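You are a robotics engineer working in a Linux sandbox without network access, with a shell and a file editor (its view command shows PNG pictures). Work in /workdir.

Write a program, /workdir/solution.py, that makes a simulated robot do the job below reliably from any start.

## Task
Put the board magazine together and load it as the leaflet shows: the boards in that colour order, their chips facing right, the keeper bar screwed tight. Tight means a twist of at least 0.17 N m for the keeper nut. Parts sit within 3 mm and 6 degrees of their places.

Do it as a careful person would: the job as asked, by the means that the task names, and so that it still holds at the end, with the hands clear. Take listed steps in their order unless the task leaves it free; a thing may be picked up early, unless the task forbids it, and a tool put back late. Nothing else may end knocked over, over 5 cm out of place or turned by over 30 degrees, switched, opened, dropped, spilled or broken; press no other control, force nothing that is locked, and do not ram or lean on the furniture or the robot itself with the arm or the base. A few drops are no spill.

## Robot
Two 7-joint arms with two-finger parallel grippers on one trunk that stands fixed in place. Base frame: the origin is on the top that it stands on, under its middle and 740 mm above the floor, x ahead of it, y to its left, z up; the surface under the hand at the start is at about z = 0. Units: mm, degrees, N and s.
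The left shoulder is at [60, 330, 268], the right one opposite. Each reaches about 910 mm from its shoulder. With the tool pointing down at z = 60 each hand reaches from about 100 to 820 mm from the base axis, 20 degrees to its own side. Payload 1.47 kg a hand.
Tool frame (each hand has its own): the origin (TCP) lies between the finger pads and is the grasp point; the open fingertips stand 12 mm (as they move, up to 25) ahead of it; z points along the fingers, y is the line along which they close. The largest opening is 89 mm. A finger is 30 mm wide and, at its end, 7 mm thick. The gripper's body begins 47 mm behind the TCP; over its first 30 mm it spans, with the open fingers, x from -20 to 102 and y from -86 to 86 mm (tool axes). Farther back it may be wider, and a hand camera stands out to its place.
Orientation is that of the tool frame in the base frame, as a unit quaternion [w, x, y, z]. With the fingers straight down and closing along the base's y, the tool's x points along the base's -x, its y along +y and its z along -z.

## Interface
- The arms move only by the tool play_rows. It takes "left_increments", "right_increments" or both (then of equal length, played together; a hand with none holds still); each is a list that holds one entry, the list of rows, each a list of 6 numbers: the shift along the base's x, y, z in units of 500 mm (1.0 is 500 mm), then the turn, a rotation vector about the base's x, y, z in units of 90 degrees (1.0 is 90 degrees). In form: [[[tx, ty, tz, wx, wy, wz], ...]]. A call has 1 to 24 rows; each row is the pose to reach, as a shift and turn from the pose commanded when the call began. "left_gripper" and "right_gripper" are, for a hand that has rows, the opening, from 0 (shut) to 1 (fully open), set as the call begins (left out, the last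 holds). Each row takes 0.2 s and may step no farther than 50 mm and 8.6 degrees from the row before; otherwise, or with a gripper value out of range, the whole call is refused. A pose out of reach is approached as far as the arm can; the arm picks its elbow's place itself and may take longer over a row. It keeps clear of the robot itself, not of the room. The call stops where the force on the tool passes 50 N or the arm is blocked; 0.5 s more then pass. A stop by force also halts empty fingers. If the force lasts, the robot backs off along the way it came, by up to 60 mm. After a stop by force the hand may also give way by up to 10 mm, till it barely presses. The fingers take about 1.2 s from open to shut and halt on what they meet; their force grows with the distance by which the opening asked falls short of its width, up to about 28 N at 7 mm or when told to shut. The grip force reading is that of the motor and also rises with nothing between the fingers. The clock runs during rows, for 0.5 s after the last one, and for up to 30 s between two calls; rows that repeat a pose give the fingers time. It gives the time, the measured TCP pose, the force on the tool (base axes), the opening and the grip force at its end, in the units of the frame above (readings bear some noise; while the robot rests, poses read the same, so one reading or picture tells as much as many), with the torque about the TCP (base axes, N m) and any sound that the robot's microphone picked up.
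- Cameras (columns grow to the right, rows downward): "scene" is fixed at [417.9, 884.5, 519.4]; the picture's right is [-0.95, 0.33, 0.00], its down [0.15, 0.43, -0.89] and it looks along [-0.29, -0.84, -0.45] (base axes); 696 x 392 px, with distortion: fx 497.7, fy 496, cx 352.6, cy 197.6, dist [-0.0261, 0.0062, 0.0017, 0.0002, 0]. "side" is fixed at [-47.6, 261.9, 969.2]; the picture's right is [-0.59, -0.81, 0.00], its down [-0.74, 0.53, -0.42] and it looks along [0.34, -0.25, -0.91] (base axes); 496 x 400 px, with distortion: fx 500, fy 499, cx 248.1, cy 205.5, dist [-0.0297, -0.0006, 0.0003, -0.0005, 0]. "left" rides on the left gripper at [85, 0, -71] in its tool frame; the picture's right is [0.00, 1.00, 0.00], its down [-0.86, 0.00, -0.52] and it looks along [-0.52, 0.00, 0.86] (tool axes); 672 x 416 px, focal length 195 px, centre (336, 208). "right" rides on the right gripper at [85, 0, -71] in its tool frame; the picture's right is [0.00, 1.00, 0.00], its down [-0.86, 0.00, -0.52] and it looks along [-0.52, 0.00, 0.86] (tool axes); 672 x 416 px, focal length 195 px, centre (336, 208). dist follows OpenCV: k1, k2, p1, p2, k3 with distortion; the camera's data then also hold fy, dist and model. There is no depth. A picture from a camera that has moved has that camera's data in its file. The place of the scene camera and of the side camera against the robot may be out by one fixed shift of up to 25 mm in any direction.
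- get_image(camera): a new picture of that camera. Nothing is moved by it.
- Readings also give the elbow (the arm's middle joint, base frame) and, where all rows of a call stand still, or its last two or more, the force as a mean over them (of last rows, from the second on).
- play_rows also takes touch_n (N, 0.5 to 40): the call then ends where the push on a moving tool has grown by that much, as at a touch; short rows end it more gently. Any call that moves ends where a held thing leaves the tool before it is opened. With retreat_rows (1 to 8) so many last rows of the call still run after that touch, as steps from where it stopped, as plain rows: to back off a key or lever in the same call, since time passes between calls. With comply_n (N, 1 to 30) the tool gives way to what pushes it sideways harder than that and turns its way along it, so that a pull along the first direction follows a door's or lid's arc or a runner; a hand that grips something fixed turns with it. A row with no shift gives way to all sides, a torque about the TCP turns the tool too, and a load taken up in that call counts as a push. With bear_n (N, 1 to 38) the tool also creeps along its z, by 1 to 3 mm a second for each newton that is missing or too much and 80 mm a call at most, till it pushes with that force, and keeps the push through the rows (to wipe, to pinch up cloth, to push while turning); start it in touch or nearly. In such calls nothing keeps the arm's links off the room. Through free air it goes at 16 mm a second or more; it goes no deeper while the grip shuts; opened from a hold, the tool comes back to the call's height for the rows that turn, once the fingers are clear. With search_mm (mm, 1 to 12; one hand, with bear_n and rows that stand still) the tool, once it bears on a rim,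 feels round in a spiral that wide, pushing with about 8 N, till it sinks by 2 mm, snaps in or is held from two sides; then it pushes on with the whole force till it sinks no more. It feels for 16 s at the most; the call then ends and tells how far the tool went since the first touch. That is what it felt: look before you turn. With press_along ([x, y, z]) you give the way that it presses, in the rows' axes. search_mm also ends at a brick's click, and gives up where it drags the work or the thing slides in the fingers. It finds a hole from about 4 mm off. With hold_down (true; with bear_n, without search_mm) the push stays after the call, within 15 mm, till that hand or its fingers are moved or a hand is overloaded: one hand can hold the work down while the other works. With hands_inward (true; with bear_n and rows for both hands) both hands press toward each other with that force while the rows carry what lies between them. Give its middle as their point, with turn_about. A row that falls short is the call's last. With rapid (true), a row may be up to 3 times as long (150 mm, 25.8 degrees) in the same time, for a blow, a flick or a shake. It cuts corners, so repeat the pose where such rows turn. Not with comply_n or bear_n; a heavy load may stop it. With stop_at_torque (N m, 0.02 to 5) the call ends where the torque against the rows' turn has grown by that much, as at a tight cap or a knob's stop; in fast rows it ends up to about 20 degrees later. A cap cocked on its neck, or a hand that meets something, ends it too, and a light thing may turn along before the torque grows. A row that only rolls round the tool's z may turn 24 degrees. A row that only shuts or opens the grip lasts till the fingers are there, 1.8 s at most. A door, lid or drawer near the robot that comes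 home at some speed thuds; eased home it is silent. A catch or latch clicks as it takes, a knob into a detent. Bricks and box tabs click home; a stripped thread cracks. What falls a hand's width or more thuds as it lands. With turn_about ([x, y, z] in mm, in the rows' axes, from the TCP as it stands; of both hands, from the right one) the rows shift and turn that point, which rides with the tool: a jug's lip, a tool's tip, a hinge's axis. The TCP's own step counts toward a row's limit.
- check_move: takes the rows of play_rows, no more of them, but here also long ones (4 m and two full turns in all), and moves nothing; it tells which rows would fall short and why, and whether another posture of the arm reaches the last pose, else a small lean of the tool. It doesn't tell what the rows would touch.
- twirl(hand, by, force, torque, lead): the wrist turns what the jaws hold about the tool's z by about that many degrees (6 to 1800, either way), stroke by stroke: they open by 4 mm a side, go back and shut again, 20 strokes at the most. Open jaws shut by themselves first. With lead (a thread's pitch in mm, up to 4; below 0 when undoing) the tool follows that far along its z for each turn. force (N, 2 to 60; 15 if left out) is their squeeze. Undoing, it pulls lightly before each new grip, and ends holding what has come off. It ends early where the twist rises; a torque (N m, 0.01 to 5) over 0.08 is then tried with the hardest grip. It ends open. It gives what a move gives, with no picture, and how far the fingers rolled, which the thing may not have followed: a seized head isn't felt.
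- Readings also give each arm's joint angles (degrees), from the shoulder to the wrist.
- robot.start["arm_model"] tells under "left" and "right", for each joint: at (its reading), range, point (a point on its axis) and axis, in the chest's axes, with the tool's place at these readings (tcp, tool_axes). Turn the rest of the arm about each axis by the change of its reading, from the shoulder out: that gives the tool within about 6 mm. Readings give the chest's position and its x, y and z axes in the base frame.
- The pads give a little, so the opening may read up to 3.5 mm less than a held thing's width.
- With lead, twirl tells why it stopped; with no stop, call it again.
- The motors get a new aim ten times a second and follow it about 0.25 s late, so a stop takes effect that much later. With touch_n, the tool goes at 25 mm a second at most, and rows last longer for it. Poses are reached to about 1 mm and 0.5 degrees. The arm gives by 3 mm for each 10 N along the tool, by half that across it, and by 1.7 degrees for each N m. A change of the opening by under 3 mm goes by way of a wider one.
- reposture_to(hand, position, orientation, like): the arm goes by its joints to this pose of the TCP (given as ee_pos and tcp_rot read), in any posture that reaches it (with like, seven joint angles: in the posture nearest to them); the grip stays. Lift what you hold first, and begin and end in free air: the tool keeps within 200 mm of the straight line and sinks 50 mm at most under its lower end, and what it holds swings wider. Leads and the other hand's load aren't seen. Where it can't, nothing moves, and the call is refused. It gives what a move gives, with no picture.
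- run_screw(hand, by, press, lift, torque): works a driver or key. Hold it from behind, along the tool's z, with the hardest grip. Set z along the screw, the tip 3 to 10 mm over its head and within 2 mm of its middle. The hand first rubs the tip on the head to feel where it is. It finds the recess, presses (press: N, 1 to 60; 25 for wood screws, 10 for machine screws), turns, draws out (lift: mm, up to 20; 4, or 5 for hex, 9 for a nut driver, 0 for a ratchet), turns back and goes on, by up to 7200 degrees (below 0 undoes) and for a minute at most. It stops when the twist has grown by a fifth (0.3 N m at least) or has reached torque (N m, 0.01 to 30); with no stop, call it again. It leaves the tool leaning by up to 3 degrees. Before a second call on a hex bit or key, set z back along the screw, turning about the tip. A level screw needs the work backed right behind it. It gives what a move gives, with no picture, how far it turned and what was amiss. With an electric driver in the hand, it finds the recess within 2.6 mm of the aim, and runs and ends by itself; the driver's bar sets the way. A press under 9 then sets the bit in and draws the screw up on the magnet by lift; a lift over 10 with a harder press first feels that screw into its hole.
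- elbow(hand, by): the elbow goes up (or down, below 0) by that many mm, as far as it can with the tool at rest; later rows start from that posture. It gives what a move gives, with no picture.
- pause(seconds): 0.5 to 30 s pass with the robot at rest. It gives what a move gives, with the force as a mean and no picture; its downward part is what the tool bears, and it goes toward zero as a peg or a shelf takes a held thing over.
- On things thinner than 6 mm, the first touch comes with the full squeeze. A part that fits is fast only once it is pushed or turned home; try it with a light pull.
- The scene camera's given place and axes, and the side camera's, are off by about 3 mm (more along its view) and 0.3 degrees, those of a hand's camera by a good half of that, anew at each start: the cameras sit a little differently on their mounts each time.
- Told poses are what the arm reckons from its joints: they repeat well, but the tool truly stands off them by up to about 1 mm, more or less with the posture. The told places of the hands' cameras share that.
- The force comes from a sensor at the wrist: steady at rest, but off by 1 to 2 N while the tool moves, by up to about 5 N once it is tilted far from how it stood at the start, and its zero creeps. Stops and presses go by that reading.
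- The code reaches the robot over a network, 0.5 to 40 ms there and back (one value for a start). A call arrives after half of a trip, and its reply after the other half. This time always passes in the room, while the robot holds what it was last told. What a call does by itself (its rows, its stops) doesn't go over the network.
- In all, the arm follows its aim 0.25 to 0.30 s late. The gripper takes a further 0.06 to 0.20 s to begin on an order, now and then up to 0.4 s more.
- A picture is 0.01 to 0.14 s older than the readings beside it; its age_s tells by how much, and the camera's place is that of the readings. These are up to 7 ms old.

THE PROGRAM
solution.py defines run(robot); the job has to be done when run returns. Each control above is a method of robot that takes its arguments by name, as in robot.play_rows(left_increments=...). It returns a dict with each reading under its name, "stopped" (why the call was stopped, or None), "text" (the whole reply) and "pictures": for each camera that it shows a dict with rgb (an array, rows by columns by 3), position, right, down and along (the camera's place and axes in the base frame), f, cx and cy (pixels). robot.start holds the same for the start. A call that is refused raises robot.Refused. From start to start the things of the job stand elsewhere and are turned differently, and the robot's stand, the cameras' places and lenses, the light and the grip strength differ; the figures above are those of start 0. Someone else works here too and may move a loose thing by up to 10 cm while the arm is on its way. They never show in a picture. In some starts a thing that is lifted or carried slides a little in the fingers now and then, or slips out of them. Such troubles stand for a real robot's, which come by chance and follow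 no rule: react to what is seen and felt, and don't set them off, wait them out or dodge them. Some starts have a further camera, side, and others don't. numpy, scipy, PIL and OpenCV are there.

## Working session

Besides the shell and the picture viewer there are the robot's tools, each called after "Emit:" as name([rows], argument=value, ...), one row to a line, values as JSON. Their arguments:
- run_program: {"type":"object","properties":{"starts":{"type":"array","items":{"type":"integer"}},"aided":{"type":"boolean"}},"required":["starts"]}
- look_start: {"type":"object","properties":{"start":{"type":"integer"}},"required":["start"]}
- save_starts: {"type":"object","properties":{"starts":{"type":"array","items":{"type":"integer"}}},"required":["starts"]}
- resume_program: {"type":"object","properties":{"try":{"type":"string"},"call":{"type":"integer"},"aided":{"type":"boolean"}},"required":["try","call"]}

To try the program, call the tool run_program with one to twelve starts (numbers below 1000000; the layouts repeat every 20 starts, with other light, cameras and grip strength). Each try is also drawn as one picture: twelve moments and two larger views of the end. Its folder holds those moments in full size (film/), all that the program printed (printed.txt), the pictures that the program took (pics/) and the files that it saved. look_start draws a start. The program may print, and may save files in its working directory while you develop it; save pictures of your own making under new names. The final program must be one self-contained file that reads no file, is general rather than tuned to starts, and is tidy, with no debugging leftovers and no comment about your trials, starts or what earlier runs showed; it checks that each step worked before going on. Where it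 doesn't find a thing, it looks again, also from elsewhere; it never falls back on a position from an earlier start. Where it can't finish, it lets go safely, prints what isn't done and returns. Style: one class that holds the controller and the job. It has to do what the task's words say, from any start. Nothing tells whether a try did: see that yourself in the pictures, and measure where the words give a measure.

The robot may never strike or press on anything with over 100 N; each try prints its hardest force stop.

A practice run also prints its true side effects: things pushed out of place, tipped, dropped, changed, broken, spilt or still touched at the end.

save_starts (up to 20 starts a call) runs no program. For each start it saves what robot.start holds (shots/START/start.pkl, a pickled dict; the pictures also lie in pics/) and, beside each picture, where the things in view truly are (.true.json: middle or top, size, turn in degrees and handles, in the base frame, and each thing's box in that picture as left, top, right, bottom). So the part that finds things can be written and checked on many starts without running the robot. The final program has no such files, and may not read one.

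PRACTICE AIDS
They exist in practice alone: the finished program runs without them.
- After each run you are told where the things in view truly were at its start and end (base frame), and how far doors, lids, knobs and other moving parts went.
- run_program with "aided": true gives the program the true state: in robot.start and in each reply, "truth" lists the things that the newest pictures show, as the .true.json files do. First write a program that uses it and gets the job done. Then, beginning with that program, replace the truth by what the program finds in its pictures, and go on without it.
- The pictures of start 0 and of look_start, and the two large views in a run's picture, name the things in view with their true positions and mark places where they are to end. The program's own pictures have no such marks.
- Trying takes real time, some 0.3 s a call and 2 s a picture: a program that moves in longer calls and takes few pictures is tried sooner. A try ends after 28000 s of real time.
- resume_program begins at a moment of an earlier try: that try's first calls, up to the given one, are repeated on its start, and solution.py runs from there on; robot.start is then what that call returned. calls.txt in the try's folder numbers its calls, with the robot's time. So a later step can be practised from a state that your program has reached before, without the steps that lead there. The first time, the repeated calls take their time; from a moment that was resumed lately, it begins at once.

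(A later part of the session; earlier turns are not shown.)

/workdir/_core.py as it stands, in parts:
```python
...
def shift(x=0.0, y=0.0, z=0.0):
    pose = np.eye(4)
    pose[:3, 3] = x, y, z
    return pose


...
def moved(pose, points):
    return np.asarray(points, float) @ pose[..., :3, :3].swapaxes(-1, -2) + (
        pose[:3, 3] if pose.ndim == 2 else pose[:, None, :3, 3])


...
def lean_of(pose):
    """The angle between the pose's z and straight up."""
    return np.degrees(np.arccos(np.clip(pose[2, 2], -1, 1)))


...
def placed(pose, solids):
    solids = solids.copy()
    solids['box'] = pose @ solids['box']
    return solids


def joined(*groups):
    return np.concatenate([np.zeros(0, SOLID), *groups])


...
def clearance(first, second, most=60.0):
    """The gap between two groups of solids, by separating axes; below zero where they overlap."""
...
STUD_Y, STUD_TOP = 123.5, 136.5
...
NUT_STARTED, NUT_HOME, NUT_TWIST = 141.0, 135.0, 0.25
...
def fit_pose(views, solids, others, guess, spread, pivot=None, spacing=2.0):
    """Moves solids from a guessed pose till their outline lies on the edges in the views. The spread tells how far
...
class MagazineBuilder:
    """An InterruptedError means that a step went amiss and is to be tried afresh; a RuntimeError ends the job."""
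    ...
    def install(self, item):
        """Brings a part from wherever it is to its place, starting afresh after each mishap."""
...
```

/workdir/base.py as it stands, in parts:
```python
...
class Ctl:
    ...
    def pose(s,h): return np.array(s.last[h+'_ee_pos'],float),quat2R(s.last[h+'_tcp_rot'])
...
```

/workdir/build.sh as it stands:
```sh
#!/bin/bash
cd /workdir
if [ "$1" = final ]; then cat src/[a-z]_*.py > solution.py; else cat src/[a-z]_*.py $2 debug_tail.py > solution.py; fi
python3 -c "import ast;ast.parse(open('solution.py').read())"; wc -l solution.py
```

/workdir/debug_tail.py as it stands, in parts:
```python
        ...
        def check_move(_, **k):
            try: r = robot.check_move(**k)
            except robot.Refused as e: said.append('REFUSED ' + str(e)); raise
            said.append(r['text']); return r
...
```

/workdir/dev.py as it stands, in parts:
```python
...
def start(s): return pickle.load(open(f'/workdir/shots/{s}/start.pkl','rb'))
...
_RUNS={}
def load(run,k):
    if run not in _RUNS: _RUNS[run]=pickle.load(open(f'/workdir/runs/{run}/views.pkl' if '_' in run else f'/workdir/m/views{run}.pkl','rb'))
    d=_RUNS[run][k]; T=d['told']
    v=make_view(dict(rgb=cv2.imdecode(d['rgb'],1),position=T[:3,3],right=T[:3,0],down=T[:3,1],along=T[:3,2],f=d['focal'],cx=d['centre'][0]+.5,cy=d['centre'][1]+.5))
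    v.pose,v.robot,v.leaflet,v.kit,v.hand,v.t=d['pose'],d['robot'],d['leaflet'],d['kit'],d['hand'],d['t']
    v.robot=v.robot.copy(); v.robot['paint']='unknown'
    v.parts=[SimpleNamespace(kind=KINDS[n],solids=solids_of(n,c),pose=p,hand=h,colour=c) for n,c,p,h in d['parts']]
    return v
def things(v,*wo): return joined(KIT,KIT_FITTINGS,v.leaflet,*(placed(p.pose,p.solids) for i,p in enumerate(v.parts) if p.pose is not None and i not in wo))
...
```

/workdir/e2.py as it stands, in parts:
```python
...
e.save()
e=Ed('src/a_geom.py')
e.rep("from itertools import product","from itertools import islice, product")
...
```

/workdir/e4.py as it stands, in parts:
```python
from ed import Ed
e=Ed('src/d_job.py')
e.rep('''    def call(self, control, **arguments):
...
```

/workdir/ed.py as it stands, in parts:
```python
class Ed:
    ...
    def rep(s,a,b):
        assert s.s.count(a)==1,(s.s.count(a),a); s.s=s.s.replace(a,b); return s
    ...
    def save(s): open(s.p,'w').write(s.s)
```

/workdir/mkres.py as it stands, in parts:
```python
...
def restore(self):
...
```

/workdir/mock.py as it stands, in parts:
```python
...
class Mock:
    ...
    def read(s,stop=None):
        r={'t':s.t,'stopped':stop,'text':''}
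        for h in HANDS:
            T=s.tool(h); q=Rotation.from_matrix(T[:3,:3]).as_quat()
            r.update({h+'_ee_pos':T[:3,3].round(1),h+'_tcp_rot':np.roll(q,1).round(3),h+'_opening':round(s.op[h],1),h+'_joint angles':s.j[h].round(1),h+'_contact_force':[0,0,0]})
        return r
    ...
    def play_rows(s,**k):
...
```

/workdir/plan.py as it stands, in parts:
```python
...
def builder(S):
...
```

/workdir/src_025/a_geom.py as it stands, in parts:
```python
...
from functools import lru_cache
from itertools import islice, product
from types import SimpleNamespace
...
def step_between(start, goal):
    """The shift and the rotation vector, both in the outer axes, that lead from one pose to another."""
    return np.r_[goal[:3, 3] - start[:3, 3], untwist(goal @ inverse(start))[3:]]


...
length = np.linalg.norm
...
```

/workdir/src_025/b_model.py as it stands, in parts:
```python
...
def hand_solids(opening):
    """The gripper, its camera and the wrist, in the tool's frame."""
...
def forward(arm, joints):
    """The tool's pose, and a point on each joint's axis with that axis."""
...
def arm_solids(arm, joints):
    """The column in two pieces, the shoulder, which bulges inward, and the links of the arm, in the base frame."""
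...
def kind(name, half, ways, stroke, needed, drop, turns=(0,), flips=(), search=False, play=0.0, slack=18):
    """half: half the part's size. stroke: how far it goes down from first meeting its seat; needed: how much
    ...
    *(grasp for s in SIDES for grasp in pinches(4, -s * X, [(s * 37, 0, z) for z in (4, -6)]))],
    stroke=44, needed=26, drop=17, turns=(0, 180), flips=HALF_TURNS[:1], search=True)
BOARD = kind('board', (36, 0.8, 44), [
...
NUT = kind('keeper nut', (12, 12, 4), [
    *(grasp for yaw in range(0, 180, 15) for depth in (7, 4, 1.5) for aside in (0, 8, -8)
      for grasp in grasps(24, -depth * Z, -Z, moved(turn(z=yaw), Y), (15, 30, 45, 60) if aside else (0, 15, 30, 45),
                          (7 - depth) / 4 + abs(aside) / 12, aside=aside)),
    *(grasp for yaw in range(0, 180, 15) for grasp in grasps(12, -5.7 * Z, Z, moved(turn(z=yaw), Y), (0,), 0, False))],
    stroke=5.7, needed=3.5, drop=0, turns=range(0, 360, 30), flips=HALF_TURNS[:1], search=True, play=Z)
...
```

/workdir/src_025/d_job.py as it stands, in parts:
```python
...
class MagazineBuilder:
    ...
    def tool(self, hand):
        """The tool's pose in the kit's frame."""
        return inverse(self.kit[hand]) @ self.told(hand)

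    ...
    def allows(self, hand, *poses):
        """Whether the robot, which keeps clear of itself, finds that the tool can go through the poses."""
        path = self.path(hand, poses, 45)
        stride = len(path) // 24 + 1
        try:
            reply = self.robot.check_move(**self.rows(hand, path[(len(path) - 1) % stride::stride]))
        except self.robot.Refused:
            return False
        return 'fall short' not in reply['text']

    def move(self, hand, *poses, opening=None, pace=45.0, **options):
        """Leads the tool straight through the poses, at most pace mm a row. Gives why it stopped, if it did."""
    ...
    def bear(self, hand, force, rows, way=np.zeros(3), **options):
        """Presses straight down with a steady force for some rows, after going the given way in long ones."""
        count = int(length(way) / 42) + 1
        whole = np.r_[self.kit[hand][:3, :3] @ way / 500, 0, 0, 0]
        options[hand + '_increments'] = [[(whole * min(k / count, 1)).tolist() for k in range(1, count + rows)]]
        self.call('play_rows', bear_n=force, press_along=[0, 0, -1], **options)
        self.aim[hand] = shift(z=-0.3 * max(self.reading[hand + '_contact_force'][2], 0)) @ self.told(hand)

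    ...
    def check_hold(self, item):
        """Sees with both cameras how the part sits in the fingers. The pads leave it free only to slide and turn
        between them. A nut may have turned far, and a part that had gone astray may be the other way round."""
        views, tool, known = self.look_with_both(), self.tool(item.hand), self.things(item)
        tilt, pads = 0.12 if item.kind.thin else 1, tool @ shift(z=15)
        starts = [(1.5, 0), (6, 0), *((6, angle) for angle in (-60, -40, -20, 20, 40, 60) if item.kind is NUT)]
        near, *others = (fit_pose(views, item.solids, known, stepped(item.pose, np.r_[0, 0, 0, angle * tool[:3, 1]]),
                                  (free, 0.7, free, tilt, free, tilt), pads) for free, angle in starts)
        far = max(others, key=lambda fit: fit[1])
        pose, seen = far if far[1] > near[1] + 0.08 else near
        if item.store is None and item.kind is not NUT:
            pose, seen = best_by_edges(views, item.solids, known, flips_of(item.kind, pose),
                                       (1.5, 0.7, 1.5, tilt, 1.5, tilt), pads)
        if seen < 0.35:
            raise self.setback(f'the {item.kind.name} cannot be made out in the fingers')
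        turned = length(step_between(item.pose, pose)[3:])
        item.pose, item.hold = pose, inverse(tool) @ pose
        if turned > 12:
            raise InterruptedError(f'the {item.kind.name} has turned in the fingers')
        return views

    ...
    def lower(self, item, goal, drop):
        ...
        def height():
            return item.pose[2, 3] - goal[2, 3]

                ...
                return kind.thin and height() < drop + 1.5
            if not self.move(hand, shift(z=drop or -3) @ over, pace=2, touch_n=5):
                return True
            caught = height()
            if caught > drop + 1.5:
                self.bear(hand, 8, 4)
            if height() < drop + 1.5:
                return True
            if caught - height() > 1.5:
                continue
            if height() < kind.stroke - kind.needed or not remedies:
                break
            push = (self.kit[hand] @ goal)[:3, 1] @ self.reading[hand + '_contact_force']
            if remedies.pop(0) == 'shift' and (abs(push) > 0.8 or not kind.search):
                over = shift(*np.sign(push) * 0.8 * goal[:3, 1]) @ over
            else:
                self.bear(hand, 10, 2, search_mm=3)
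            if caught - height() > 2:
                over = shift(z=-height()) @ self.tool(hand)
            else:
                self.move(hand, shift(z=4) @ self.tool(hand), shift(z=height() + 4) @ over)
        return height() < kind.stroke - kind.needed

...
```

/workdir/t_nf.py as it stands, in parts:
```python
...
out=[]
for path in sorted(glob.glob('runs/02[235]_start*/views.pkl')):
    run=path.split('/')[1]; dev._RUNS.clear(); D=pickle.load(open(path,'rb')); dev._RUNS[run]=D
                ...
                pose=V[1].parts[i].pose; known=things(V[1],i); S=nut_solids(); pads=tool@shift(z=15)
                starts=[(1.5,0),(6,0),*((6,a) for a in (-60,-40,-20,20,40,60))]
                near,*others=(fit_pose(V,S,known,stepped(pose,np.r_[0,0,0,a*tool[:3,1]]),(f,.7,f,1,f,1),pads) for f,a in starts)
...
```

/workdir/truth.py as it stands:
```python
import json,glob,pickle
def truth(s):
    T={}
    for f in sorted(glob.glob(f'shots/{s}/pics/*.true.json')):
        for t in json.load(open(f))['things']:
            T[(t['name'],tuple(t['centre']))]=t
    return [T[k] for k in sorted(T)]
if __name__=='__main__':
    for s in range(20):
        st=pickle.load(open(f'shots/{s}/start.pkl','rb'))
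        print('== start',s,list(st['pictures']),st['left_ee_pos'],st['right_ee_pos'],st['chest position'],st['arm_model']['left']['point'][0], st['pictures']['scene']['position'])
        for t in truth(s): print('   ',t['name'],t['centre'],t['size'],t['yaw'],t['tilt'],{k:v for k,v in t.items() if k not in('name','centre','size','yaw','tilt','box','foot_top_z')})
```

View /workdir/v/a.png

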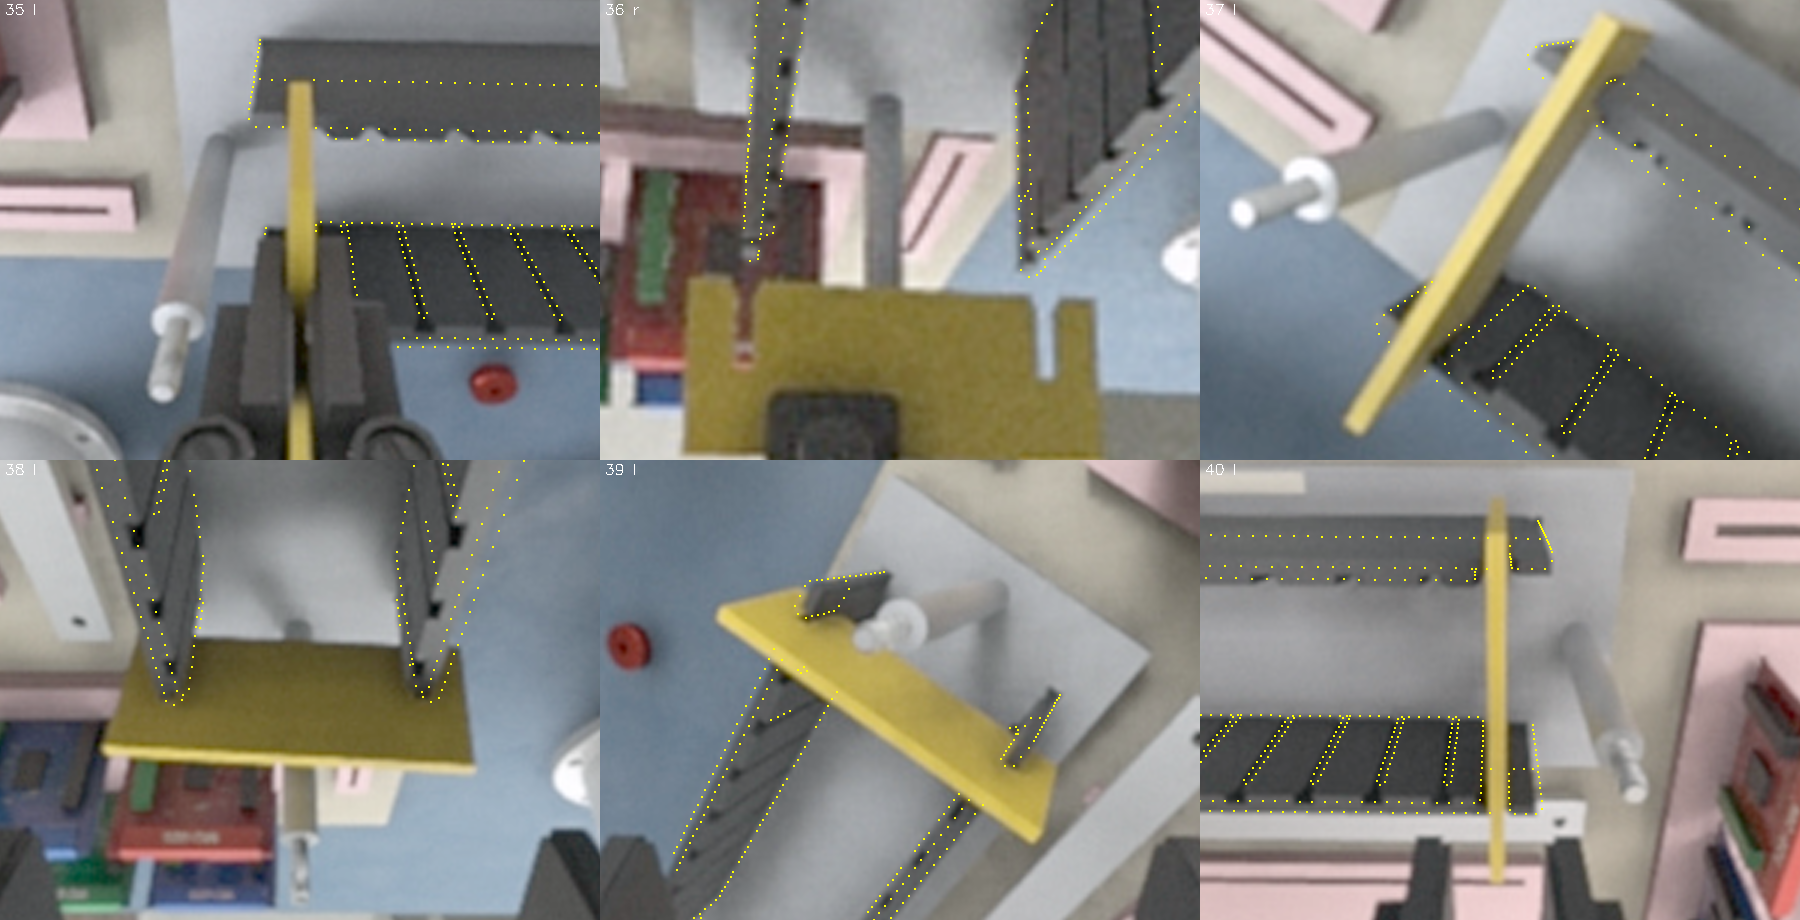

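```bash
cd /workdir; export OMP_NUM_THREADS=1 OPENBLAS_NUM_THREADS=1; grep -E "fit inspect|HOME wall|lowered" runs/025_start165/log.txt | head -8 | sed -E 's/ +/ /g'; cat > t_p2.py <<'E'
from dev import *
import dev
def walls(run,ks):
    V=[load(run,k) for k in ks]
    for i in (0,1):
        w=V[-1].parts[i]; foot=w.pose@shift(z=-30)
        p,seen=fit_pose(V,w.solids,things(V[-1],i),w.pose,(2,0.3,0.3,2,.1,.1),foot)
        print(run,ks,i,'slot bottom at',moved(p,(95.5*np.sign(p[1,0]),0,14)),'lean',round(lean_of(p),1),round(seen,2))
walls('025_start165',(33,34)); walls('025_start165',(35,36)); walls('025_start165',(41,42)); walls('025_start165',(37,38,39))
for s in (160,162,164,166,169):
    run=f'025_start{s}'; D=pickle.load(open(f'runs/{run}/views.pkl','rb')); dev._RUNS.clear()
    k=[k for k in range(len(D)-1) if D[k]['parts'][2][3] and D[k]['t']==D[k+1]['t']][-1]
    walls(run,(k,k+1))
E
python3 t_p2.py; for s in 160 162 164 166 169 172 174 176; do awk '/INSTALL plate/{p=1} /INSTALL board/{p=0} p' runs/025_start$s/log.txt | grep -E "touch_n': 5|bear_n|lowered" | sed -E 's/ +/ /g; s/op .*//' | cut -c1-100 | tr '\n' '|'; echo; done
```

```text
 144.1 29 lowered True [-0.4 -0.1 0.6 0.3 0.1 0. ]
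 146.6 30 fit inspect 2 0.86 moved [-0.4 0. -0.5 2.7 0.4 0.1] at [-38.3 -0.4 49.5 1.8 2.4 90.1]
 146.6 30 HOME wall0 [ 0. -0.4 0. ] 0.0
 197.6 33 lowered True [ 0.1 -0.8 -0.6 -2.4 0.6 0.1]
 200.0 34 fit inspect 2 0.86 moved [-0.9 0.5 -0.6 0.5 0.7 -0.1] at [ 38.8 0.9 49.4 1. 0.1 -90.1]
 200.0 34 HOME wall1 [0. 0.9 0. ] 0.0
 395.6 57 lowered True [ 3. -0.9 14.9 -0.1 -0.2 -0. ]
025_start165 (33, 34) 0 slot bottom at [-37.43  95.62  63.74] lean 1.5 0.92
025_start165 (33, 34) 1 slot bottom at [38.09 95.59 63.89] lean 0.2 0.85
025_start165 (35, 36) 0 slot bottom at [-37.5   95.68  63.81] lean 1.5 0.92
025_start165 (35, 36) 1 slot bottom at [38.07 95.57 64.  ] lean 0.3 0.84
025_start165 (41, 42) 0 slot bottom at [-38.73  95.36  63.79] lean 0.1 0.89
025_start165 (41, 42) 1 slot bottom at [38.36 95.18 63.88] lean 0.5 0.83
025_start165 (37, 38, 39) 0 slot bottom at [-36.65  95.66  64.66] lean 2.2 0.81
025_start165 (37, 38, 39) 1 slot bottom at [39.41 95.31 64.14] lean 1.1 0.89
025_start160 (24, 25) 0 slot bottom at [-37.21  95.71  64.51] lean 1.6 0.95
025_start160 (24, 25) 1 slot bottom at [38.46 95.41 64.2 ] lean 0.2 0.85
025_start162 (24, 25) 0 slot bottom at [-38.46  95.65  64.36] lean 0.1 0.94
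025_start162 (24, 25) 1 slot bottom at [38.3  95.93 63.91] lean 0.1 0.85
025_start164 (24, 25) 0 slot bottom at [-38.26  95.67  64.61] lean 0.2 0.95
025_start164 (24, 25) 1 slot bottom at [38.68 95.63 64.15] lean 0.0 0.88
025_start166 (24, 25) 0 slot bottom at [-38.5   95.62  64.37] lean 0.2 0.96
025_start166 (24, 25) 1 slot bottom at [38.33 95.41 63.88] lean 0.2 0.85
025_start169 (24, 25) 0 slot bottom at [-37.17  95.62  64.45] lean 1.4 0.94
025_start169 (24, 25) 1 slot bottom at [37.32 95.77 64.08] lean 1.7 0.87
 246.9 38 r play_ {'touch_n': 5} [-15.2 95.5 100.9] F [-0.2, 0.4, -0.6] | 248.6 38 r play_ {'touch_n': 5} [-15. 95.9 95.2] F [-0.5, -0.8, 0.4] | 248.6 38 lowered True [ 0.1 0.1 0.9 -0.1 0.1 -0.2]| 282.7 42 r play_ {'touch_n': 5} [ 14.5 -95.2 100.6] F [0.0, 0.0, -0.4] | 284.5 42 r play_ {'touch_n': 5} [ 15. -95. 94.2] F [-0.3, 0.0, 0.5] | 284.5 42 lowered True [ 0.3 0.3 -0.1 -0.1 0.2 0.4]|
 230.6 39 r play_ {'touch_n': 5} [-13.6 94.8 109.4] F [-0.3, 0.3, -0.2] | 230.6 39 lowered True [-0.1 -0.4 15.3 -0.1 -0. -0.1]| 284.5 43 l play_ {'touch_n': 5} [ 13.4 -96.2 108.1] F [0.2, 0.0, -0.1] | 284.5 43 lowered True [ 0.1 0.2 13.5 -0.2 -0.3 -0.2]|
 245.6 38 r play_ {'touch_n': 5} [-14.8 95.3 100.7] F [1.1, 0.4, -0.6] | 247.4 38 r play_ {'touch_n': 5} [-14.8 95.3 94.8] F [0.6, -0.1, 0.0] | 247.4 38 lowered True [ 0.5 -0. 0.7 -0.3 -0.1 0.1]| 282.7 42 r play_ {'touch_n': 5} [ 14.5 -95.4 101. ] F [0.7, 1.0, -0.3] | 284.5 42 r play_ {'touch_n': 5} [ 14.9 -95.2 94.3] F [0.8, 0.3, 0.4] | 284.5 42 lowered True [ 0.4 0.2 0.2 -0.3 0.3 0.3]|
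 261.9 39 r play_ {'touch_n': 5} [-15.3 95.5 101.3] F [0.2, 0.1, -0.1] | 263.6 39 r play_ {'touch_n': 5} [-15.1 95.8 94.9] F [-0.2, -1.2, 0.4] | 263.6 39 lowered True [ 0.1 -0.3 0.4 0. -0. -0.1]| 316.7 43 l play_ {'touch_n': 5} [ 13.3 -96. 109.6] F [0.0, -0.1, -0.4] | 316.7 43 lowered True [ 0.1 -0.1 15.3 -0.1 0. 0.2]|
 241.4 39 r play_ {'touch_n': 5} [-15.2 95.6 116.5] F [0.3, -0.6, 0.9] | 242.8 39 r play_ {'bear_n': 8} [-14.7 95.9 116.3] F [-0.7, -4.7, 8.8] | 247.5 39 r play_ {'touch_n': 5} [-15.1 94.8 95. ] F [0.3, 0.0, 0.7] | 247.5 39 lowered True [-0. -0.6 0.5 0.3 -0.1 -0.1]| 280.7 43 r play_ {'touch_n': 5} [ 13.2 -95.4 101.1] F [0.4, 0.0, 0.0] | 282.4 43 r play_ {'touch_n': 5} [ 13.6 -95.5 94.7] F [0.1, -0.3, 1.0] | 282.4 43 lowered True [-0.2 -0.2 0.4 0.1 -0. 0. ]|
 245.4 38 r play_ {'touch_n': 5} [-13. 94.8 109.3] F [-0.2, 0.0, 0.0] | 245.4 38 lowered True [ 0.4 -0.5 15.1 0.3 0.1 -0.2]| 300.8 42 l play_ {'touch_n': 5} [ 15.3 -95.5 101.1] F [0.5, 0.1, -0.3] | 302.5 42 l play_ {'touch_n': 5} [ 15. -95.8 94.7] F [0.4, 0.5, 0.9] | 302.5 42 lowered True [-0.1 0.2 0.4 0. 0.1 0.1]|
 230.0 39 r play_ {'touch_n': 5} [-14.9 95.5 101.2] F [0.0, 0.2, -0.3] | 231.8 39 r play_ {'touch_n': 5} [-14.6 95.3 95.2] F [0.2, -0.2, 0.5] | 231.8 39 lowered True [ 0.3 -0.1 0.7 0. -0.3 -0.3]| 266.0 43 r play_ {'touch_n': 5} [ 14.2 -95.7 102.1] F [0.1, 0.5, -0.1] | 267.9 43 r play_ {'touch_n': 5} [ 14.3 -95.6 94.3] F [0.1, 0.1, 0.5] | 267.9 43 lowered True [ 0.3 0.2 -0.7 0.1 -0.2 0.2]|
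 234.7 40 l play_ {'touch_n': 5} [ 16.7 95.9 104.5] F [-0.1, -0.4, 0.0] | 236.4 40 l play_ {'touch_n': 5} [16.6 95.9 97.7] F [-0.3, -1.1, 0.7] | 236.4 40 lowered True [-0. -0.5 -0. -0.4 -0. -0.1]| 274.3 44 r play_ {'touch_n': 5} [ 14.7 -94.1 100.5] F [-0.2, -0.6, -0.3] | 276.1 44 r play_ {'touch_n': 5} [ 14.7 -94.1 93.6] F [0.0, -0.4, 0.2] | 276.1 44 lowered True [-0. 0.4 -0.1 -0.1 -0.2 -0.1]|
```

```bash
cd /workdir; export OMP_NUM_THREADS=1 OPENBLAS_NUM_THREADS=1; sed -n '/^def hand_solids/,/^$/p;/^def arm_solids/,/^$/p' src/b_model.py; grep -n -A8 "^STAND" src/b_model.py; cat plan.py | head -30; cat > t_g.py <<'E'
from plan import *
import re,glob
b=builder(0)
def gaps(JL,JR,ol=10,orr=70):
    out=[]
    B={h:joined(arm_solids(b.arms[h],np.array(J,float)),placed(forward(b.arms[h],np.array(J,float))[0],hand_solids(o))) for h,J,o in (('left',JL,ol),('right',JR,orr))}
    G=np.array([[clearance(B['left'][i:i+1],B['right'][j:j+1],80) for j in range(len(B['right']))] for i in range(len(B['left']))])
    i,j=np.unravel_index(G.argmin(),G.shape); return round(G.min(),1),i,j,len(G)
JR=[48,-12,-2,146,66,37,72]
print(gaps([32,-32,2,157,2,55,34],JR)); print(gaps([32,-24,2,162,2,42,34],JR)); print(gaps([32,-26,2,162,2,44,34],JR))
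E
python3 t_g.py; grep -E "r repos|r play_" runs/025_start165/log.txt | awk '$1>375 && $1<400' | sed -E 's/ +/ /g'
```

```text
def hand_solids(opening):
    """The gripper, its camera and the wrist, in the tool's frame."""
    tip, gap = fingertip(opening), opening / 2
    knee_y, knee_z = (np.interp(opening, (0, 30, 60, 89), run) for run in ((46, 60, 71, 80), (-43, -48, -56, -68)))
    fingers = [piece for s in SIDES for piece in (
        solid(16, (s * gap, s * (gap + 7)), (tip - 40, tip)),
        solid(8.5, (s * gap, s * (gap + 14.6)), (tip - 40, tip - 10.5)),
        solid(6, (s * gap, s * (gap + 21)), (tip - 50, tip - 34)),
        strut((0, s * (gap + 15), tip - 42), (0, s * knee_y, knee_z), 6, 6),
        strut((0, s * knee_y, knee_z), (0, s * 42, -82), 6, 6),
        strut((0, s * (gap + 8), tip - 40), (0, s * 16, -62), 14, 6))]
    return joined(*fingers, solid((-25, 35), 54, (-80, -47)), solid(38, 54, (-150, -80)),
                  solid(39, 39, (-290, -150), is_round=True), solid((-57, -30), 16, (-120, -80)),
                  solid((35, 80), 8, (-125, -88)), solid((66, 108), 20, (-104, -62)))

def arm_solids(arm, joints):
    """The column in two pieces, the shoulder, which bulges inward, and the links of the arm, in the base frame."""
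    _, points, axes = forward(arm, joints)
    foot = points[0] * (1, 1, 0)
    return joined(strut(foot, foot + (0, 0, 14), 64, 64, True), strut(foot, points[0] + (0, 0, 45), 48, 48, True),
                  strut(points[1], points[1] - 135 * np.sign(foot[1]) * axes[1], 55, 55, True),
                  strut(0.55 * points[1] + 0.45 * points[3], points[3], 52, 52, True),
                  strut(points[3], points[5], 48, 48, True), strut(points[5], points[6], 42, 42, True))

79:STAND = joined(solid(52, 52, (0, 85), is_round=True), solid((-110, 72), 26, (85, 117)),
80-               strut((-10, 0, 110), (-110, 0, 510), 16, 16, True), solid((680, 720), 1500, (0, 1500)))
81-
82-
83-def fingertip(opening):
84-    """How far the fingertips stand ahead of the TCP."""
85-    return np.sqrt(55 ** 2 - (opening / 2 - 8.7) ** 2) - 30
86-
87-
from dev import *
class R:
    class Refused(Exception): pass
def builder(S):
    r=R(); r.start=dict(start(S)); b=MagazineBuilder(r)
    for h in HANDS: b.kit[h]=shift(*origin(S))
    try: b.overview=lambda h: (_ for _ in ()).throw(StopIteration); b.take_stock()
    except (StopIteration,RuntimeError): pass
    for bd in b.boards: bd.solids=board_solids('red')
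    lf=[t for t in truth(S) if 'leaf' in t['name']]
    L=shift(*(lf[0]['centre'][:2]-origin(S)[:2]),4)@turn(z=lf[0]['yaw']+90)@shift(x=-96.5) if lf else shift(215,20,4)
    b.leaflet=placed(L,LEAFLET)
    return b
def show(b,it,hands=HANDS):
    out=''
    for h in hands:
        p=b.choose_grasp(it,steadied(it),[h])
        if p is None: out+=f' {h[0]}: none'.ljust(44); continue
        T=steadied(it)@p.grasp.pose; j=b.reach(h,T); s=b.choose_seat(it,h,p.grasp,inverse(p.grasp.pose),0)
        out+=f" {h[0]}: {p.cost:4.1f} op{p.opening:.0f} lean{lean_of(T@DOWN):.0f} J4 {j[3] if j is not None else 0:.0f} drop {s.drop if s else '-'} sc {s.cost if s else 0:.1f}".ljust(44)
    return out
if __name__=='__main__':
    seen=set()
    for S in range(20):
        o=tuple(origin(S).round()[:2])
        if o in seen: continue
        seen.add(o); b=builder(S); print('layout',S,o)
        for w in b.walls: print('  wall ',show(b,w)); w.pose=w.goal
        for p,s in zip(b.plates,SIDES): p.goal=b.across_walls(s*PLATE_Y,64); print('  plate',show(b,p)); p.pose=p.goal
        for i,g in zip((6,2,7,3,4,0,5,1),(3,2,1,0,4,5,6,7)): p=b.boards[i]; p.goal=b.across_walls(GROOVES[g],72); (g in(0,)) and print('  board',show(b,p)); p.pose=p.goal
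(np.float64(44.3), np.int64(18), np.int64(12), 24)
(np.float64(39.0), np.int64(19), np.int64(12), 24)
(np.float64(41.1), np.int64(19), np.int64(12), 24)
 380.4 55 r play_ [ 29.9 -49. 185.6] F [-1.0, 0.2, 1.7] op 70.0 [21, -13, 18, 147, 72, 46, 76] 
 381.9 55 r play_ [ 22.9 -31.3 182.3] F [-1.1, 1.0, 1.8] op 70.0 [23, -12, 21, 146, 70, 42, 70] 
 383.2 55 r repos [ 23.1 -31.3 182. ] F [-1.0, 0.6, 1.8] op 70.0 [48, -12, -2, 146, 66, 37, 72] 
```

```bash
cd /workdir; grep -n -E " (38[5-9]|39[0-9])\.[0-9]" runs/025_start165/calls.txt | cut -c1-130 | head -20; cat > solution.py <<'E'
def run(robot):
    print(robot.start['left_ee_pos'], robot.start['left_joint angles'], robot.start['right_joint angles'])
    for dz in (-20, -35, -45, -55):
        print(dz, robot.check_move(left_increments=[[[0, 0, dz * k / 5 / 500, 0, 0, 0] for k in range(1, 6)]])['text'][:400])
    for dy in (10, 20, 30):
        print('dy', dy, robot.check_move(left_increments=[[[0, -dy / 500, 0, 0, 0, 0]]])['text'][:400])
E
cat mkres.py; cat x_t.py
```

```text
288:288 385.8 s play_rows
289:289 385.8 s get_image
290:290 386.0 s get_image
291:291 387.6 s play_rows
292:292 391.4 s play_rows
293:293 392.8 s play_rows
294:294 394.2 s play_rows
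295:295 395.6 s play_rows
296:296 397.1 s play_rows
297:297 398.9 s play_rows
298:298 399.0 s check_move
# mkres.py RUN time : writes x_state.py, which restores the builder as it was at the last view before that time
from dev import *
from dev import _RUNS
run=sys.argv[1]; t=float(sys.argv[2]); load(run,0); D=[d for d in _RUNS[run] if d['t']<=t+.05]; last=D[-1]
L=lambda a: None if a is None else np.round(a,5).tolist()
kit={h:[d for d in D if d['hand']==h][-1] for h in HANDS}
S=start(int(run.split('start')[1])%20)
calls=[l.split() for l in open(f'runs/{run}/calls.txt')]
open('x_state.py','w').write(f'''

def restore(self):
    self.parts=[]
    try: self.overview=None; self.take_stock()
    except TypeError: del self.overview
    self.kit={{h:squared(np.array(k)) for h,k in { {h:L(d['kit']) for h,d in kit.items()} }.items()}}
    self.sightings={{h:[self.kit[h]] for h in HANDS}}
    self.mount={{h:squared(np.array(k)) for h,k in { {h:L(inverse(d['told'])@d['kit']@d['pose']) for h,d in kit.items()} }.items()}}
    self.leaflet=LEAFLET.copy(); self.leaflet['box']={L(last['leaflet']['box'])}; self.order='green green blue red green blue blue red'.split()
    for it,(c,p) in zip(self.parts,{[(p[1],L(p[2])) for p in last['parts']]}):
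        it.pose=None if p is None else squared(np.array(p)); it.sure=p is not None
        if c: it.colour,it.solids=c,board_solids(c)
''')
print(last['t'],[ (i,untwist(p[2]).round().tolist()) for i,p in enumerate(last['parts']) if p[2] is not None and i in map(int,sys.argv[3:])])

def _job(self):
    restore(self); self.parts[14].sure=False
    h='left'; goal=twist([-57.9,-329.2,71.8,113.4,-113.4,25.1])
    way=self.route(h,goal,88.8); path=path_through([self.aim[h],*(self.kit[h]@p for p in (*way,goal))],45)[1:]
    def rows(P): return [[(step_between(self.aim[h],p)/(500,500,500,90,90,90)).tolist() for p in P]]
    print(len(path),[untwist(inverse(self.kit[h])@p).round().tolist() for p in path[::4]])
    r=self.robot.check_move(left_increments=rows(path[:22])); print({k:v for k,v in r.items() if k!='pictures'})
    r=self.robot.check_move(left_increments=rows(path[:2])); print({k:v for k,v in r.items() if k!='pictures'})
    r=self.robot.check_move(left_increments=rows(path[2::3])); print(r['text'])
    r=self.robot.play_rows(left_increments=rows(path[:22])); print(r['text'][-500:], r['stopped'], list(r))
MagazineBuilder.do_job=_job
```

Emit:
resume_program(try="025_start165", call=291)

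```text
start 165: the program ran to its end; ended at 388 s after 7 calls; force stops 0; side effects: magazine end0 is still touched; picture: runs/026_start165/film.png
truly, at the start (base frame, mm): grooved wall middle [444.0, 70.0, 44.0], turned -90.0 degrees; grooved wall middle [416.0, 70.0, 44.0], turned 90.0 degrees; green finished board middle [410.0, 346.0, 52.0], turned 0.0 degrees; green finished board middle [330.0, -134.0, 52.0], turned 0.0 degrees; blue finished board middle [410.0, -214.0, 52.0], turned 0.0 degrees; red finished board middle [330.0, 266.0, 52.0], turned 0.0 degrees; green finished board middle [330.0, -214.0, 52.0], turned 0.0 degrees; blue finished board middle [330.0, 346.0, 52.0], turned 0.0 degrees; blue finished board middle [410.0, 266.0, 52.0], turned 0.0 degrees; red finished board middle [410.0, -134.0, 52.0], turned 0.0 degrees; end plate middle [248.0, 295.0, 30.0], turned -90.0 degrees; end plate middle [248.0, -155.0, 30.0], turned -90.0 degrees; keeper bar middle [372.0, 70.0, 20.0], turned -90.0 degrees; keeper nut middle [135.0, 59.0, 7.0], turned -1.0 degrees; keeper nut middle [38.0, -127.0, 7.0], turned -157.0 degrees; board magazine leaflet middle [596.0, 99.0, 133.0], turned -87.0 degrees
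truly, at the end (base frame, mm): grooved wall middle [321.0, 70.0, 50.0], turned -90.0 degrees; grooved wall middle [248.0, 70.0, 50.0], turned 90.0 degrees; green finished board middle [410.0, 345.0, 52.0], turned 0.0 degrees; green finished board middle [330.0, -135.0, 52.0], turned 0.0 degrees; blue finished board middle [410.0, -215.0, 52.0], turned 0.0 degrees; red finished board middle [330.0, 265.0, 52.0], turned 0.0 degrees; green finished board middle [330.0, -215.0, 52.0], turned 0.0 degrees; blue finished board middle [330.0, 345.0, 52.0], turned 0.0 degrees; blue finished board middle [410.0, 265.0, 52.0], turned 0.0 degrees; red finished board middle [410.0, -135.0, 52.0], turned 0.0 degrees; end plate middle [285.0, 165.0, 115.0], turned 1.0 degrees; end plate middle [248.0, -155.0, 30.0], turned -90.0 degrees; keeper bar middle [372.0, 70.0, 20.0], turned -90.0 degrees; keeper nut middle [135.0, 59.0, 7.0], turned -1.0 degrees; keeper nut middle [38.0, -127.0, 7.0], turned -157.0 degrees; magazine base middle [284.0, 70.0, 72.0], turned -90.0 degrees
[301.4, 165.9, 145.8] [32.2, -29.8, 2.0, 158.9, 1.4, 50.6, 34.1] [47.6, -11.5, -2.2, 146.3, 66.4, 37.3, 72.3]
-20 every row is in reach
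-35 every row is in reach
-45 every row is in reach
-55 every row is in reach
dy 10 every row is in reach
dy 20 every row is in reach
dy 30 every row is in reach
```

```bash
cd /workdir; cat > solution.py <<'E'
import numpy as np
def show(t, r): print(t, r['left_ee_pos'], r['left_contact_force'], r['left_torque'], r['left_joint angles'], r['right_ee_pos'], r['right_contact_force'], (r['stopped'] or '')[:60])
def run(robot):
    show('start', robot.start)
    for k in range(9):
        r = robot.play_rows(left_increments=[[[0, 0, -(20 if k == 0 else 2.5) / 500, 0, 0, 0]] * 3]); show(k, r)
        if r['left_contact_force'][2] > 9: break
    r = robot.play_rows(left_increments=[[[0, 0, 30 / 500, 0, 0, 0]] * 3]); show('up', r)
E
```

```text
(no output)
```

Emit:
resume_program(try="025_start165", call=291)

```text
start 165: the program ran to its end; ended at 399 s after 10 calls; force stops 0; side effects: magazine end0 is still touched; picture: runs/027_start165/film.png
truly, at the start (base frame, mm): grooved wall middle [444.0, 70.0, 44.0], turned -90.0 degrees; grooved wall middle [416.0, 70.0, 44.0], turned 90.0 degrees; green finished board middle [410.0, 346.0, 52.0], turned 0.0 degrees; green finished board middle [330.0, -134.0, 52.0], turned 0.0 degrees; blue finished board middle [410.0, -214.0, 52.0], turned 0.0 degrees; red finished board middle [330.0, 266.0, 52.0], turned 0.0 degrees; green finished board middle [330.0, -214.0, 52.0], turned 0.0 degrees; blue finished board middle [330.0, 346.0, 52.0], turned 0.0 degrees; blue finished board middle [410.0, 266.0, 52.0], turned 0.0 degrees; red finished board middle [410.0, -134.0, 52.0], turned 0.0 degrees; end plate middle [248.0, 295.0, 30.0], turned -90.0 degrees; end plate middle [248.0, -155.0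, 30.0], turned -90.0 degrees; keeper bar middle [372.0, 70.0, 20.0], turned -90.0 degrees; keeper nut middle [135.0, 59.0, 7.0], turned -1.0 degrees; keeper nut middle [38.0, -127.0, 7.0], turned -157.0 degrees; board magazine leaflet middle [596.0, 99.0, 133.0], turned -87.0 degrees
truly, at the end (base frame, mm): grooved wall middle [321.0, 70.0, 50.0], turned -90.0 degrees; grooved wall middle [248.0, 70.0, 50.0], turned 90.0 degrees; green finished board middle [410.0, 345.0, 52.0], turned 0.0 degrees; green finished board middle [330.0, -135.0, 52.0], turned 0.0 degrees; blue finished board middle [410.0, -215.0, 52.0], turned 0.0 degrees; red finished board middle [330.0, 265.0, 52.0], turned 0.0 degrees; green finished board middle [330.0, -215.0, 52.0], turned 0.0 degrees; blue finished board middle [330.0, 345.0, 52.0], turned 0.0 degrees; blue finished board middle [410.0, 265.0, 52.0], turned 0.0 degrees; red finished board middle [410.0, -135.0, 52.0], turned 0.0 degrees; end plate middle [284.0, 165.0, 107.0], turned 1.0 degrees; end plate middle [248.0, -155.0, 30.0], turned -90.0 degrees; keeper bar middle [372.0, 70.0, 20.0], turned -90.0 degrees; keeper nut middle [135.0, 59.0, 7.0], turned -1.0 degrees; keeper nut middle [38.0, -127.0, 7.0], turned -157.0 degrees; magazine base middle [284.0, 70.0, 72.0], turned -90.0 degrees
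start [301.4, 165.9, 145.8] [0.1, 0.3, -0.1] [-0.06, 0.01, 0.01] [32.2, -29.8, 2.0, 158.9, 1.4, 50.6, 34.1] [308.4, 39.6, 183.7] [-0.9, 0.6, 2.0] 
0 [300.6, 166.5, 125.8] [0.2, 0.3, -0.2] [-0.07, 0.03, 0.0] [32.1, -27.3, 2.2, 160.9, 1.5, 46.1, 34.1] [308.3, 39.6, 183.7] [-0.9, 0.7, 2.0] 
1 [301.0, 166.1, 123.1] [-0.2, 0.5, -0.1] [-0.1, -0.02, 0.0] [32.1, -26.7, 2.2, 161.0, 1.5, 45.4, 34.1] [308.3, 39.7, 183.7] [-1.0, 0.6, 2.0] 
2 [301.1, 166.1, 120.9] [-0.1, 0.3, 0.0] [-0.07, -0.01, 0.01] [32.0, -26.4, 2.3, 161.2, 1.5, 44.9, 34.1] [308.3, 39.6, 183.7] [-0.8, 0.7, 1.9] 
3 [301.2, 166.2, 118.8] [0.1, 0.5, -0.1] [-0.09, 0.02, 0.01] [32.0, -26.1, 2.3, 161.4, 1.5, 44.5, 34.1] [308.3, 39.6, 183.7] [-0.9, 0.9, 2.0] 
4 [301.0, 166.0, 117.1] [0.1, 0.1, 2.5] [-0.06, 0.18, 0.01] [32.1, -25.6, 2.2, 161.4, 1.7, 44.2, 33.9] [308.3, 39.6, 183.7] [-0.7, 0.9, 1.7] 
5 [301.8, 165.8, 115.6] [-0.1, 0.8, 5.1] [-0.01, 0.28, -0.04] [32.1, -25.1, 2.1, 161.2, 1.8, 44.0, 33.7] [308.3, 39.6, 183.7] [-0.9, 0.8, 1.7] 
6 [302.3, 165.4, 113.6] [1.0, 1.3, 5.9] [-0.02, 0.32, -0.06] [32.0, -24.7, 2.1, 161.4, 1.7, 43.3, 33.7] [308.3, 39.6, 183.7] [-0.8, 0.9, 1.7] 
7 [303.2, 165.2, 112.1] [2.1, 2.0, 7.1] [-0.03, 0.25, -0.08] [32.0, -24.4, 2.2, 161.4, 1.6, 42.7, 33.7] [308.3, 39.6, 183.7] [-0.8, 0.8, 1.8] 
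8 [304.1, 165.2, 110.7] [2.9, 2.3, 8.6] [-0.04, 0.19, -0.08] [31.9, -24.1, 2.2, 161.6, 1.6, 42.2, 33.7] [308.3, 39.6, 183.7] [-0.8, 0.9, 1.7] 
up [301.2, 166.0, 135.5] [0.1, 0.4, -0.3] [-0.09, 0.02, 0.0] [31.9, -28.4, 2.4, 159.9, 1.6, 48.3, 34.0] [308.4, 39.6, 183.6] [-0.9, 0.9, 1.7]
```

```bash
cd /workdir; export OMP_NUM_THREADS=1 OPENBLAS_NUM_THREADS=1
cat > e5.py <<'E'
from ed import Ed
e=Ed('src/d_job.py')
e.rep('''        """Whether the robot, which keeps clear of itself, finds that the tool can go through the poses."""
        path = self.path(hand, poses, 45)
''','''        """Whether the robot, which keeps clear of itself, finds that the tool can go through the poses.
        The rows of one call cannot pass a half turn, so what lies beyond that is not checked."""
        path = list(takewhile(lambda pose: length(step_between(self.aim[hand], pose)[3:]) < 165,
                              self.path(hand, poses, 45)))
''')
e.rep("for angle in (-60, -40, -20, 20, 40, 60) if item.kind is NUT)]","for angle in (-60, -40, -20, 20, 40, 60, 180) if item.kind is NUT)]")
e.rep("A nut may have turned far, and a part that had gone astray may be the other way round.","A nut may have turned far, and it or a part that had gone astray may be the other way round.")
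e.rep('''            if caught - height() > 1.5:
                continue
            if height() < kind.stroke - kind.needed or not remedies:
                break
''','''            if caught - height() > kind.give:
                continue
            if height() < kind.stroke - kind.needed or not remedies:
                break
''')
e.rep('''                self.bear(hand, 10, 2, search_mm=3)
            if caught - height() > 2:
                over = shift(z=-height()) @ self.tool(hand)
            else:
                self.move(hand, shift(z=4) @ self.tool(hand), shift(z=height() + 4) @ over)
''','''                self.bear(hand, 10, 2, search_mm=3)
                if caught - height() > kind.give + 0.5:
                    over = shift(z=-height()) @ self.tool(hand)
                    continue
            self.move(hand, shift(z=2.5 + kind.give) @ self.tool(hand), shift(z=height() + 2.5 + kind.give) @ over)
''')
e.save()
e=Ed('src/a_geom.py'); e.rep('import islice, product','import islice, product, takewhile'); e.save()
e=Ed('src/b_model.py'); e.rep('stroke=44, needed=26, drop=17,','stroke=44, needed=34, drop=17, give=4,'); e.save()
E
python3 e5.py; sed -n '/^def kind/,/^$/p' src/b_model.py; sed -i 's/(-60,-40,-20,20,40,60))\]/(-60,-40,-20,20,40,60,180))]/; s/^                flips=.*$/                print(run,k,i,"seen %.2f near %.2f flip %.2f lean %3.0f"%(seen,near[1],others[-1][1],lean_of(pose)),flush=True); continue/' t_nf.py; sed -i 's/02\[235\]_start/02[235]_start/' t_nf.py; timeout 560 python3 t_nf.py > v/nf.txt; awk '$11>15 || $9>$7' v/nf.txt
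```

```text
def kind(name, half, ways, stroke, needed, drop, turns=(0,), flips=(), search=False, play=0.0, slack=18):
    """half: half the part's size. stroke: how far it goes down from first meeting its seat; needed: how much
    of that holds it; drop: how far above its seat it may be let go. turns: about its z, the ways it may be put
    in; flips: the turns after which it looks much the same; search: whether it may feel for its seat;
    play: the kit's axis along which its seat leaves it free; slack: how much wider the fingers may open for it."""
    return SimpleNamespace(name=name, half=np.array(half, float), thin=half[1] <= 2, grasps=ways, stroke=stroke,
                           needed=needed, drop=drop, turns=turns, flips=flips, search=search, play=play, slack=slack)
Traceback (most recent call last):
  File "/workdir/t_nf.py", line 1, in <module>
    from dev import *
  File "/workdir/dev.py", line 3, in <module>
    from _core import *
  File "/workdir/_core.py", line 404, in <module>
    PLATE = kind('end plate', (52, 2, 22), [
TypeError: kind() got an unexpected keyword argument 'give'
```

```bash
cd /workdir; export OMP_NUM_THREADS=1 OPENBLAS_NUM_THREADS=1; cat > e6.py <<'E'
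from ed import Ed
e=Ed('src/b_model.py')
s=open('src/b_model.py').read(); a=s.index('def kind('); b=s.index('slack=slack)',a)+len('slack=slack)')
s=s[:a]+'''def kind(name, half, ways, stroke, needed, drop, give=1.5, turns=(0,), flips=(), search=False, play=0.0, slack=18):
    """half: half the part's size. stroke: how far it goes down from first meeting its seat; needed: how much
    of that holds it; drop: how far above its seat it may be let go; give: how far the hand may sink while the part
    is caught. turns: about its z, the ways it may be put in; flips: the turns after which it looks much the same;
    search: whether it may feel for its seat; play: the kit's axis along which its seat leaves it free;
    slack: how much wider the fingers may open for it."""
    return SimpleNamespace(name=name, half=np.array(half, float), thin=half[1] <= 2, grasps=ways, stroke=stroke,
                           needed=needed, drop=drop, give=give, turns=turns, flips=flips, search=search, play=play,
                           slack=slack)'''+s[b:]
open('src/b_model.py','w').write(s)
E
python3 e6.py; timeout 560 python3 t_nf.py > v/nf.txt; wc -l v/nf.txt; awk '$11>15 || $9>$7' v/nf.txt
```

```text
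98 v/nf.txt
023_start155 150 14 seen 0.69 near 0.69 flip 0.68 lean  90
025_start164 106 13 seen 0.90 near 0.69 flip 0.84 lean   9
025_start164 110 13 seen 0.94 near 0.85 flip 0.90 lean   6
025_start174 111 14 seen 0.74 near 0.45 flip 0.74 lean 151
025_start174 113 14 seen 0.80 near 0.56 flip 0.80 lean 179
025_start174 115 14 seen 0.78 near 0.51 flip 0.78 lean 177
025_start174 120 14 seen 0.81 near 0.56 flip 0.81 lean 178
025_start174 122 14 seen 0.80 near 0.54 flip 0.80 lean 178
025_start174 130 14 seen 0.81 near 0.49 flip 0.81 lean 179
025_start174 132 14 seen 0.81 near 0.55 flip 0.81 lean 178
025_start174 137 14 seen 0.85 near 0.54 flip 0.85 lean 179
025_start174 139 14 seen 0.82 near 0.54 flip 0.82 lean 178
025_start174 141 14 seen 0.82 near 0.56 flip 0.82 lean 177
025_start174 149 14 seen 0.83 near 0.58 flip 0.83 lean 180
025_start174 151 14 seen 0.84 near 0.54 flip 0.84 lean 178
025_start174 156 14 seen 0.84 near 0.54 flip 0.84 lean 180
025_start174 158 14 seen 0.80 near 0.52 flip 0.80 lean 177
025_start174 160 14 seen 0.81 near 0.54 flip 0.81 lean 173
```

```bash
cd /workdir; export OMP_NUM_THREADS=1 OPENBLAS_NUM_THREADS=1; python3 mkres.py 025_start174 819.6 13 14; grep -E " (81[89]|82[0-9])\.[0-9] s" runs/025_start174/calls.txt | head -5; cat > x_t.py <<'E'

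def _job(self):
    restore(self); self.nuts[1].pose = shift(56.7, 163, 18); self.nuts[1].sure = self.nuts[0].sure = False
    try:
        nut = self.nuts[1]; nut.goal = shift(0, STUD_Y, NUT_STARTED); self.install(nut)
    except RuntimeError as e: print('stopped', e)
MagazineBuilder.do_job=_job
E
cat x_state.py x_t.py > x_tt.py; ./build.sh dev x_tt.py
```

```text
819.6 [(13, [-79.0, -364.0, 12.0, 0.0, -0.0, 2.0]), (14, [57.0, 163.0, 19.0, 41.0, 22.0, 53.0])]
559 819.6 s play_rows
560 819.6 s get_image
561 825.5 s check_move
562 829.8 s play_rows
563 829.8 s get_image
2011 solution.py
```

Emit:
resume_program(try="025_start174", call=559)

```text
start 174: the program ran to its end; ended at 1111 s after 136 calls; force stops 0; side effects: none; picture: runs/028_start174/film.png
truly, at the start (base frame, mm): grooved wall middle [394.0, 120.0, 44.0], turned -90.0 degrees; grooved wall middle [366.0, 120.0, 44.0], turned 90.0 degrees; green finished board middle [360.0, 396.0, 52.0], turned 0.0 degrees; green finished board middle [280.0, -84.0, 52.0], turned 0.0 degrees; blue finished board middle [360.0, -164.0, 52.0], turned 0.0 degrees; red finished board middle [280.0, 316.0, 52.0], turned 0.0 degrees; green finished board middle [280.0, -164.0, 52.0], turned 0.0 degrees; blue finished board middle [280.0, 396.0, 52.0], turned 0.0 degrees; blue finished board middle [360.0, 316.0, 52.0], turned 0.0 degrees; red finished board middle [360.0, -84.0, 52.0], turned 0.0 degrees; end plate middle [198.0, 345.0, 30.0], turned -90.0 degrees; end plate middle [198.0, -105.0, 30.0], turned -90.0 degrees; keeper bar middle [322.0, 120.0, 20.0], turned -90.0 degrees; keeper nut middle [243.0, 463.0, 15.0], turned 36.0 degrees; keeper nut middle [155.0, -243.0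, 8.0], turned 120.0 degrees; board magazine leaflet middle [540.0, 69.0, 133.0], turned -89.0 degrees
truly, at the end (base frame, mm): grooved wall middle [271.0, 120.0, 50.0], turned -90.0 degrees; grooved wall middle [197.0, 120.0, 50.0], turned 90.0 degrees; green finished board middle [234.0, 107.0, 72.0], turned 0.0 degrees; green finished board middle [234.0, 195.0, 72.0], turned 0.0 degrees; blue finished board middle [233.0, 151.0, 72.0], turned 0.0 degrees; red finished board middle [233.0, 41.0, 72.0], turned 0.0 degrees; green finished board middle [234.0, 173.0, 72.0], turned 0.0 degrees; blue finished board middle [234.0, 85.0, 72.0], turned 0.0 degrees; blue finished board middle [234.0, 63.0, 72.0], turned 0.0 degrees; red finished board middle [234.0, 129.0, 72.0], turned 0.0 degrees; end plate middle [234.0, 215.0, 64.0], turned -180.0 degrees; end plate middle [234.0, 26.0, 64.0], turned 0.0 degrees; keeper bar middle [234.0, 120.0, 121.0], turned -90.0 degrees; keeper nut middle [234.0, 244.0, 138.0], turned 97.0 degrees; keeper nut middle [155.0, -243.0, 8.0], turned 120.0 degrees; magazine base middle [234.0, 120.0, 72.0], turned -90.0 degrees
the keeper nut has turned in the fingers; trying again
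the keeper nut has turned in the fingers; trying again
```

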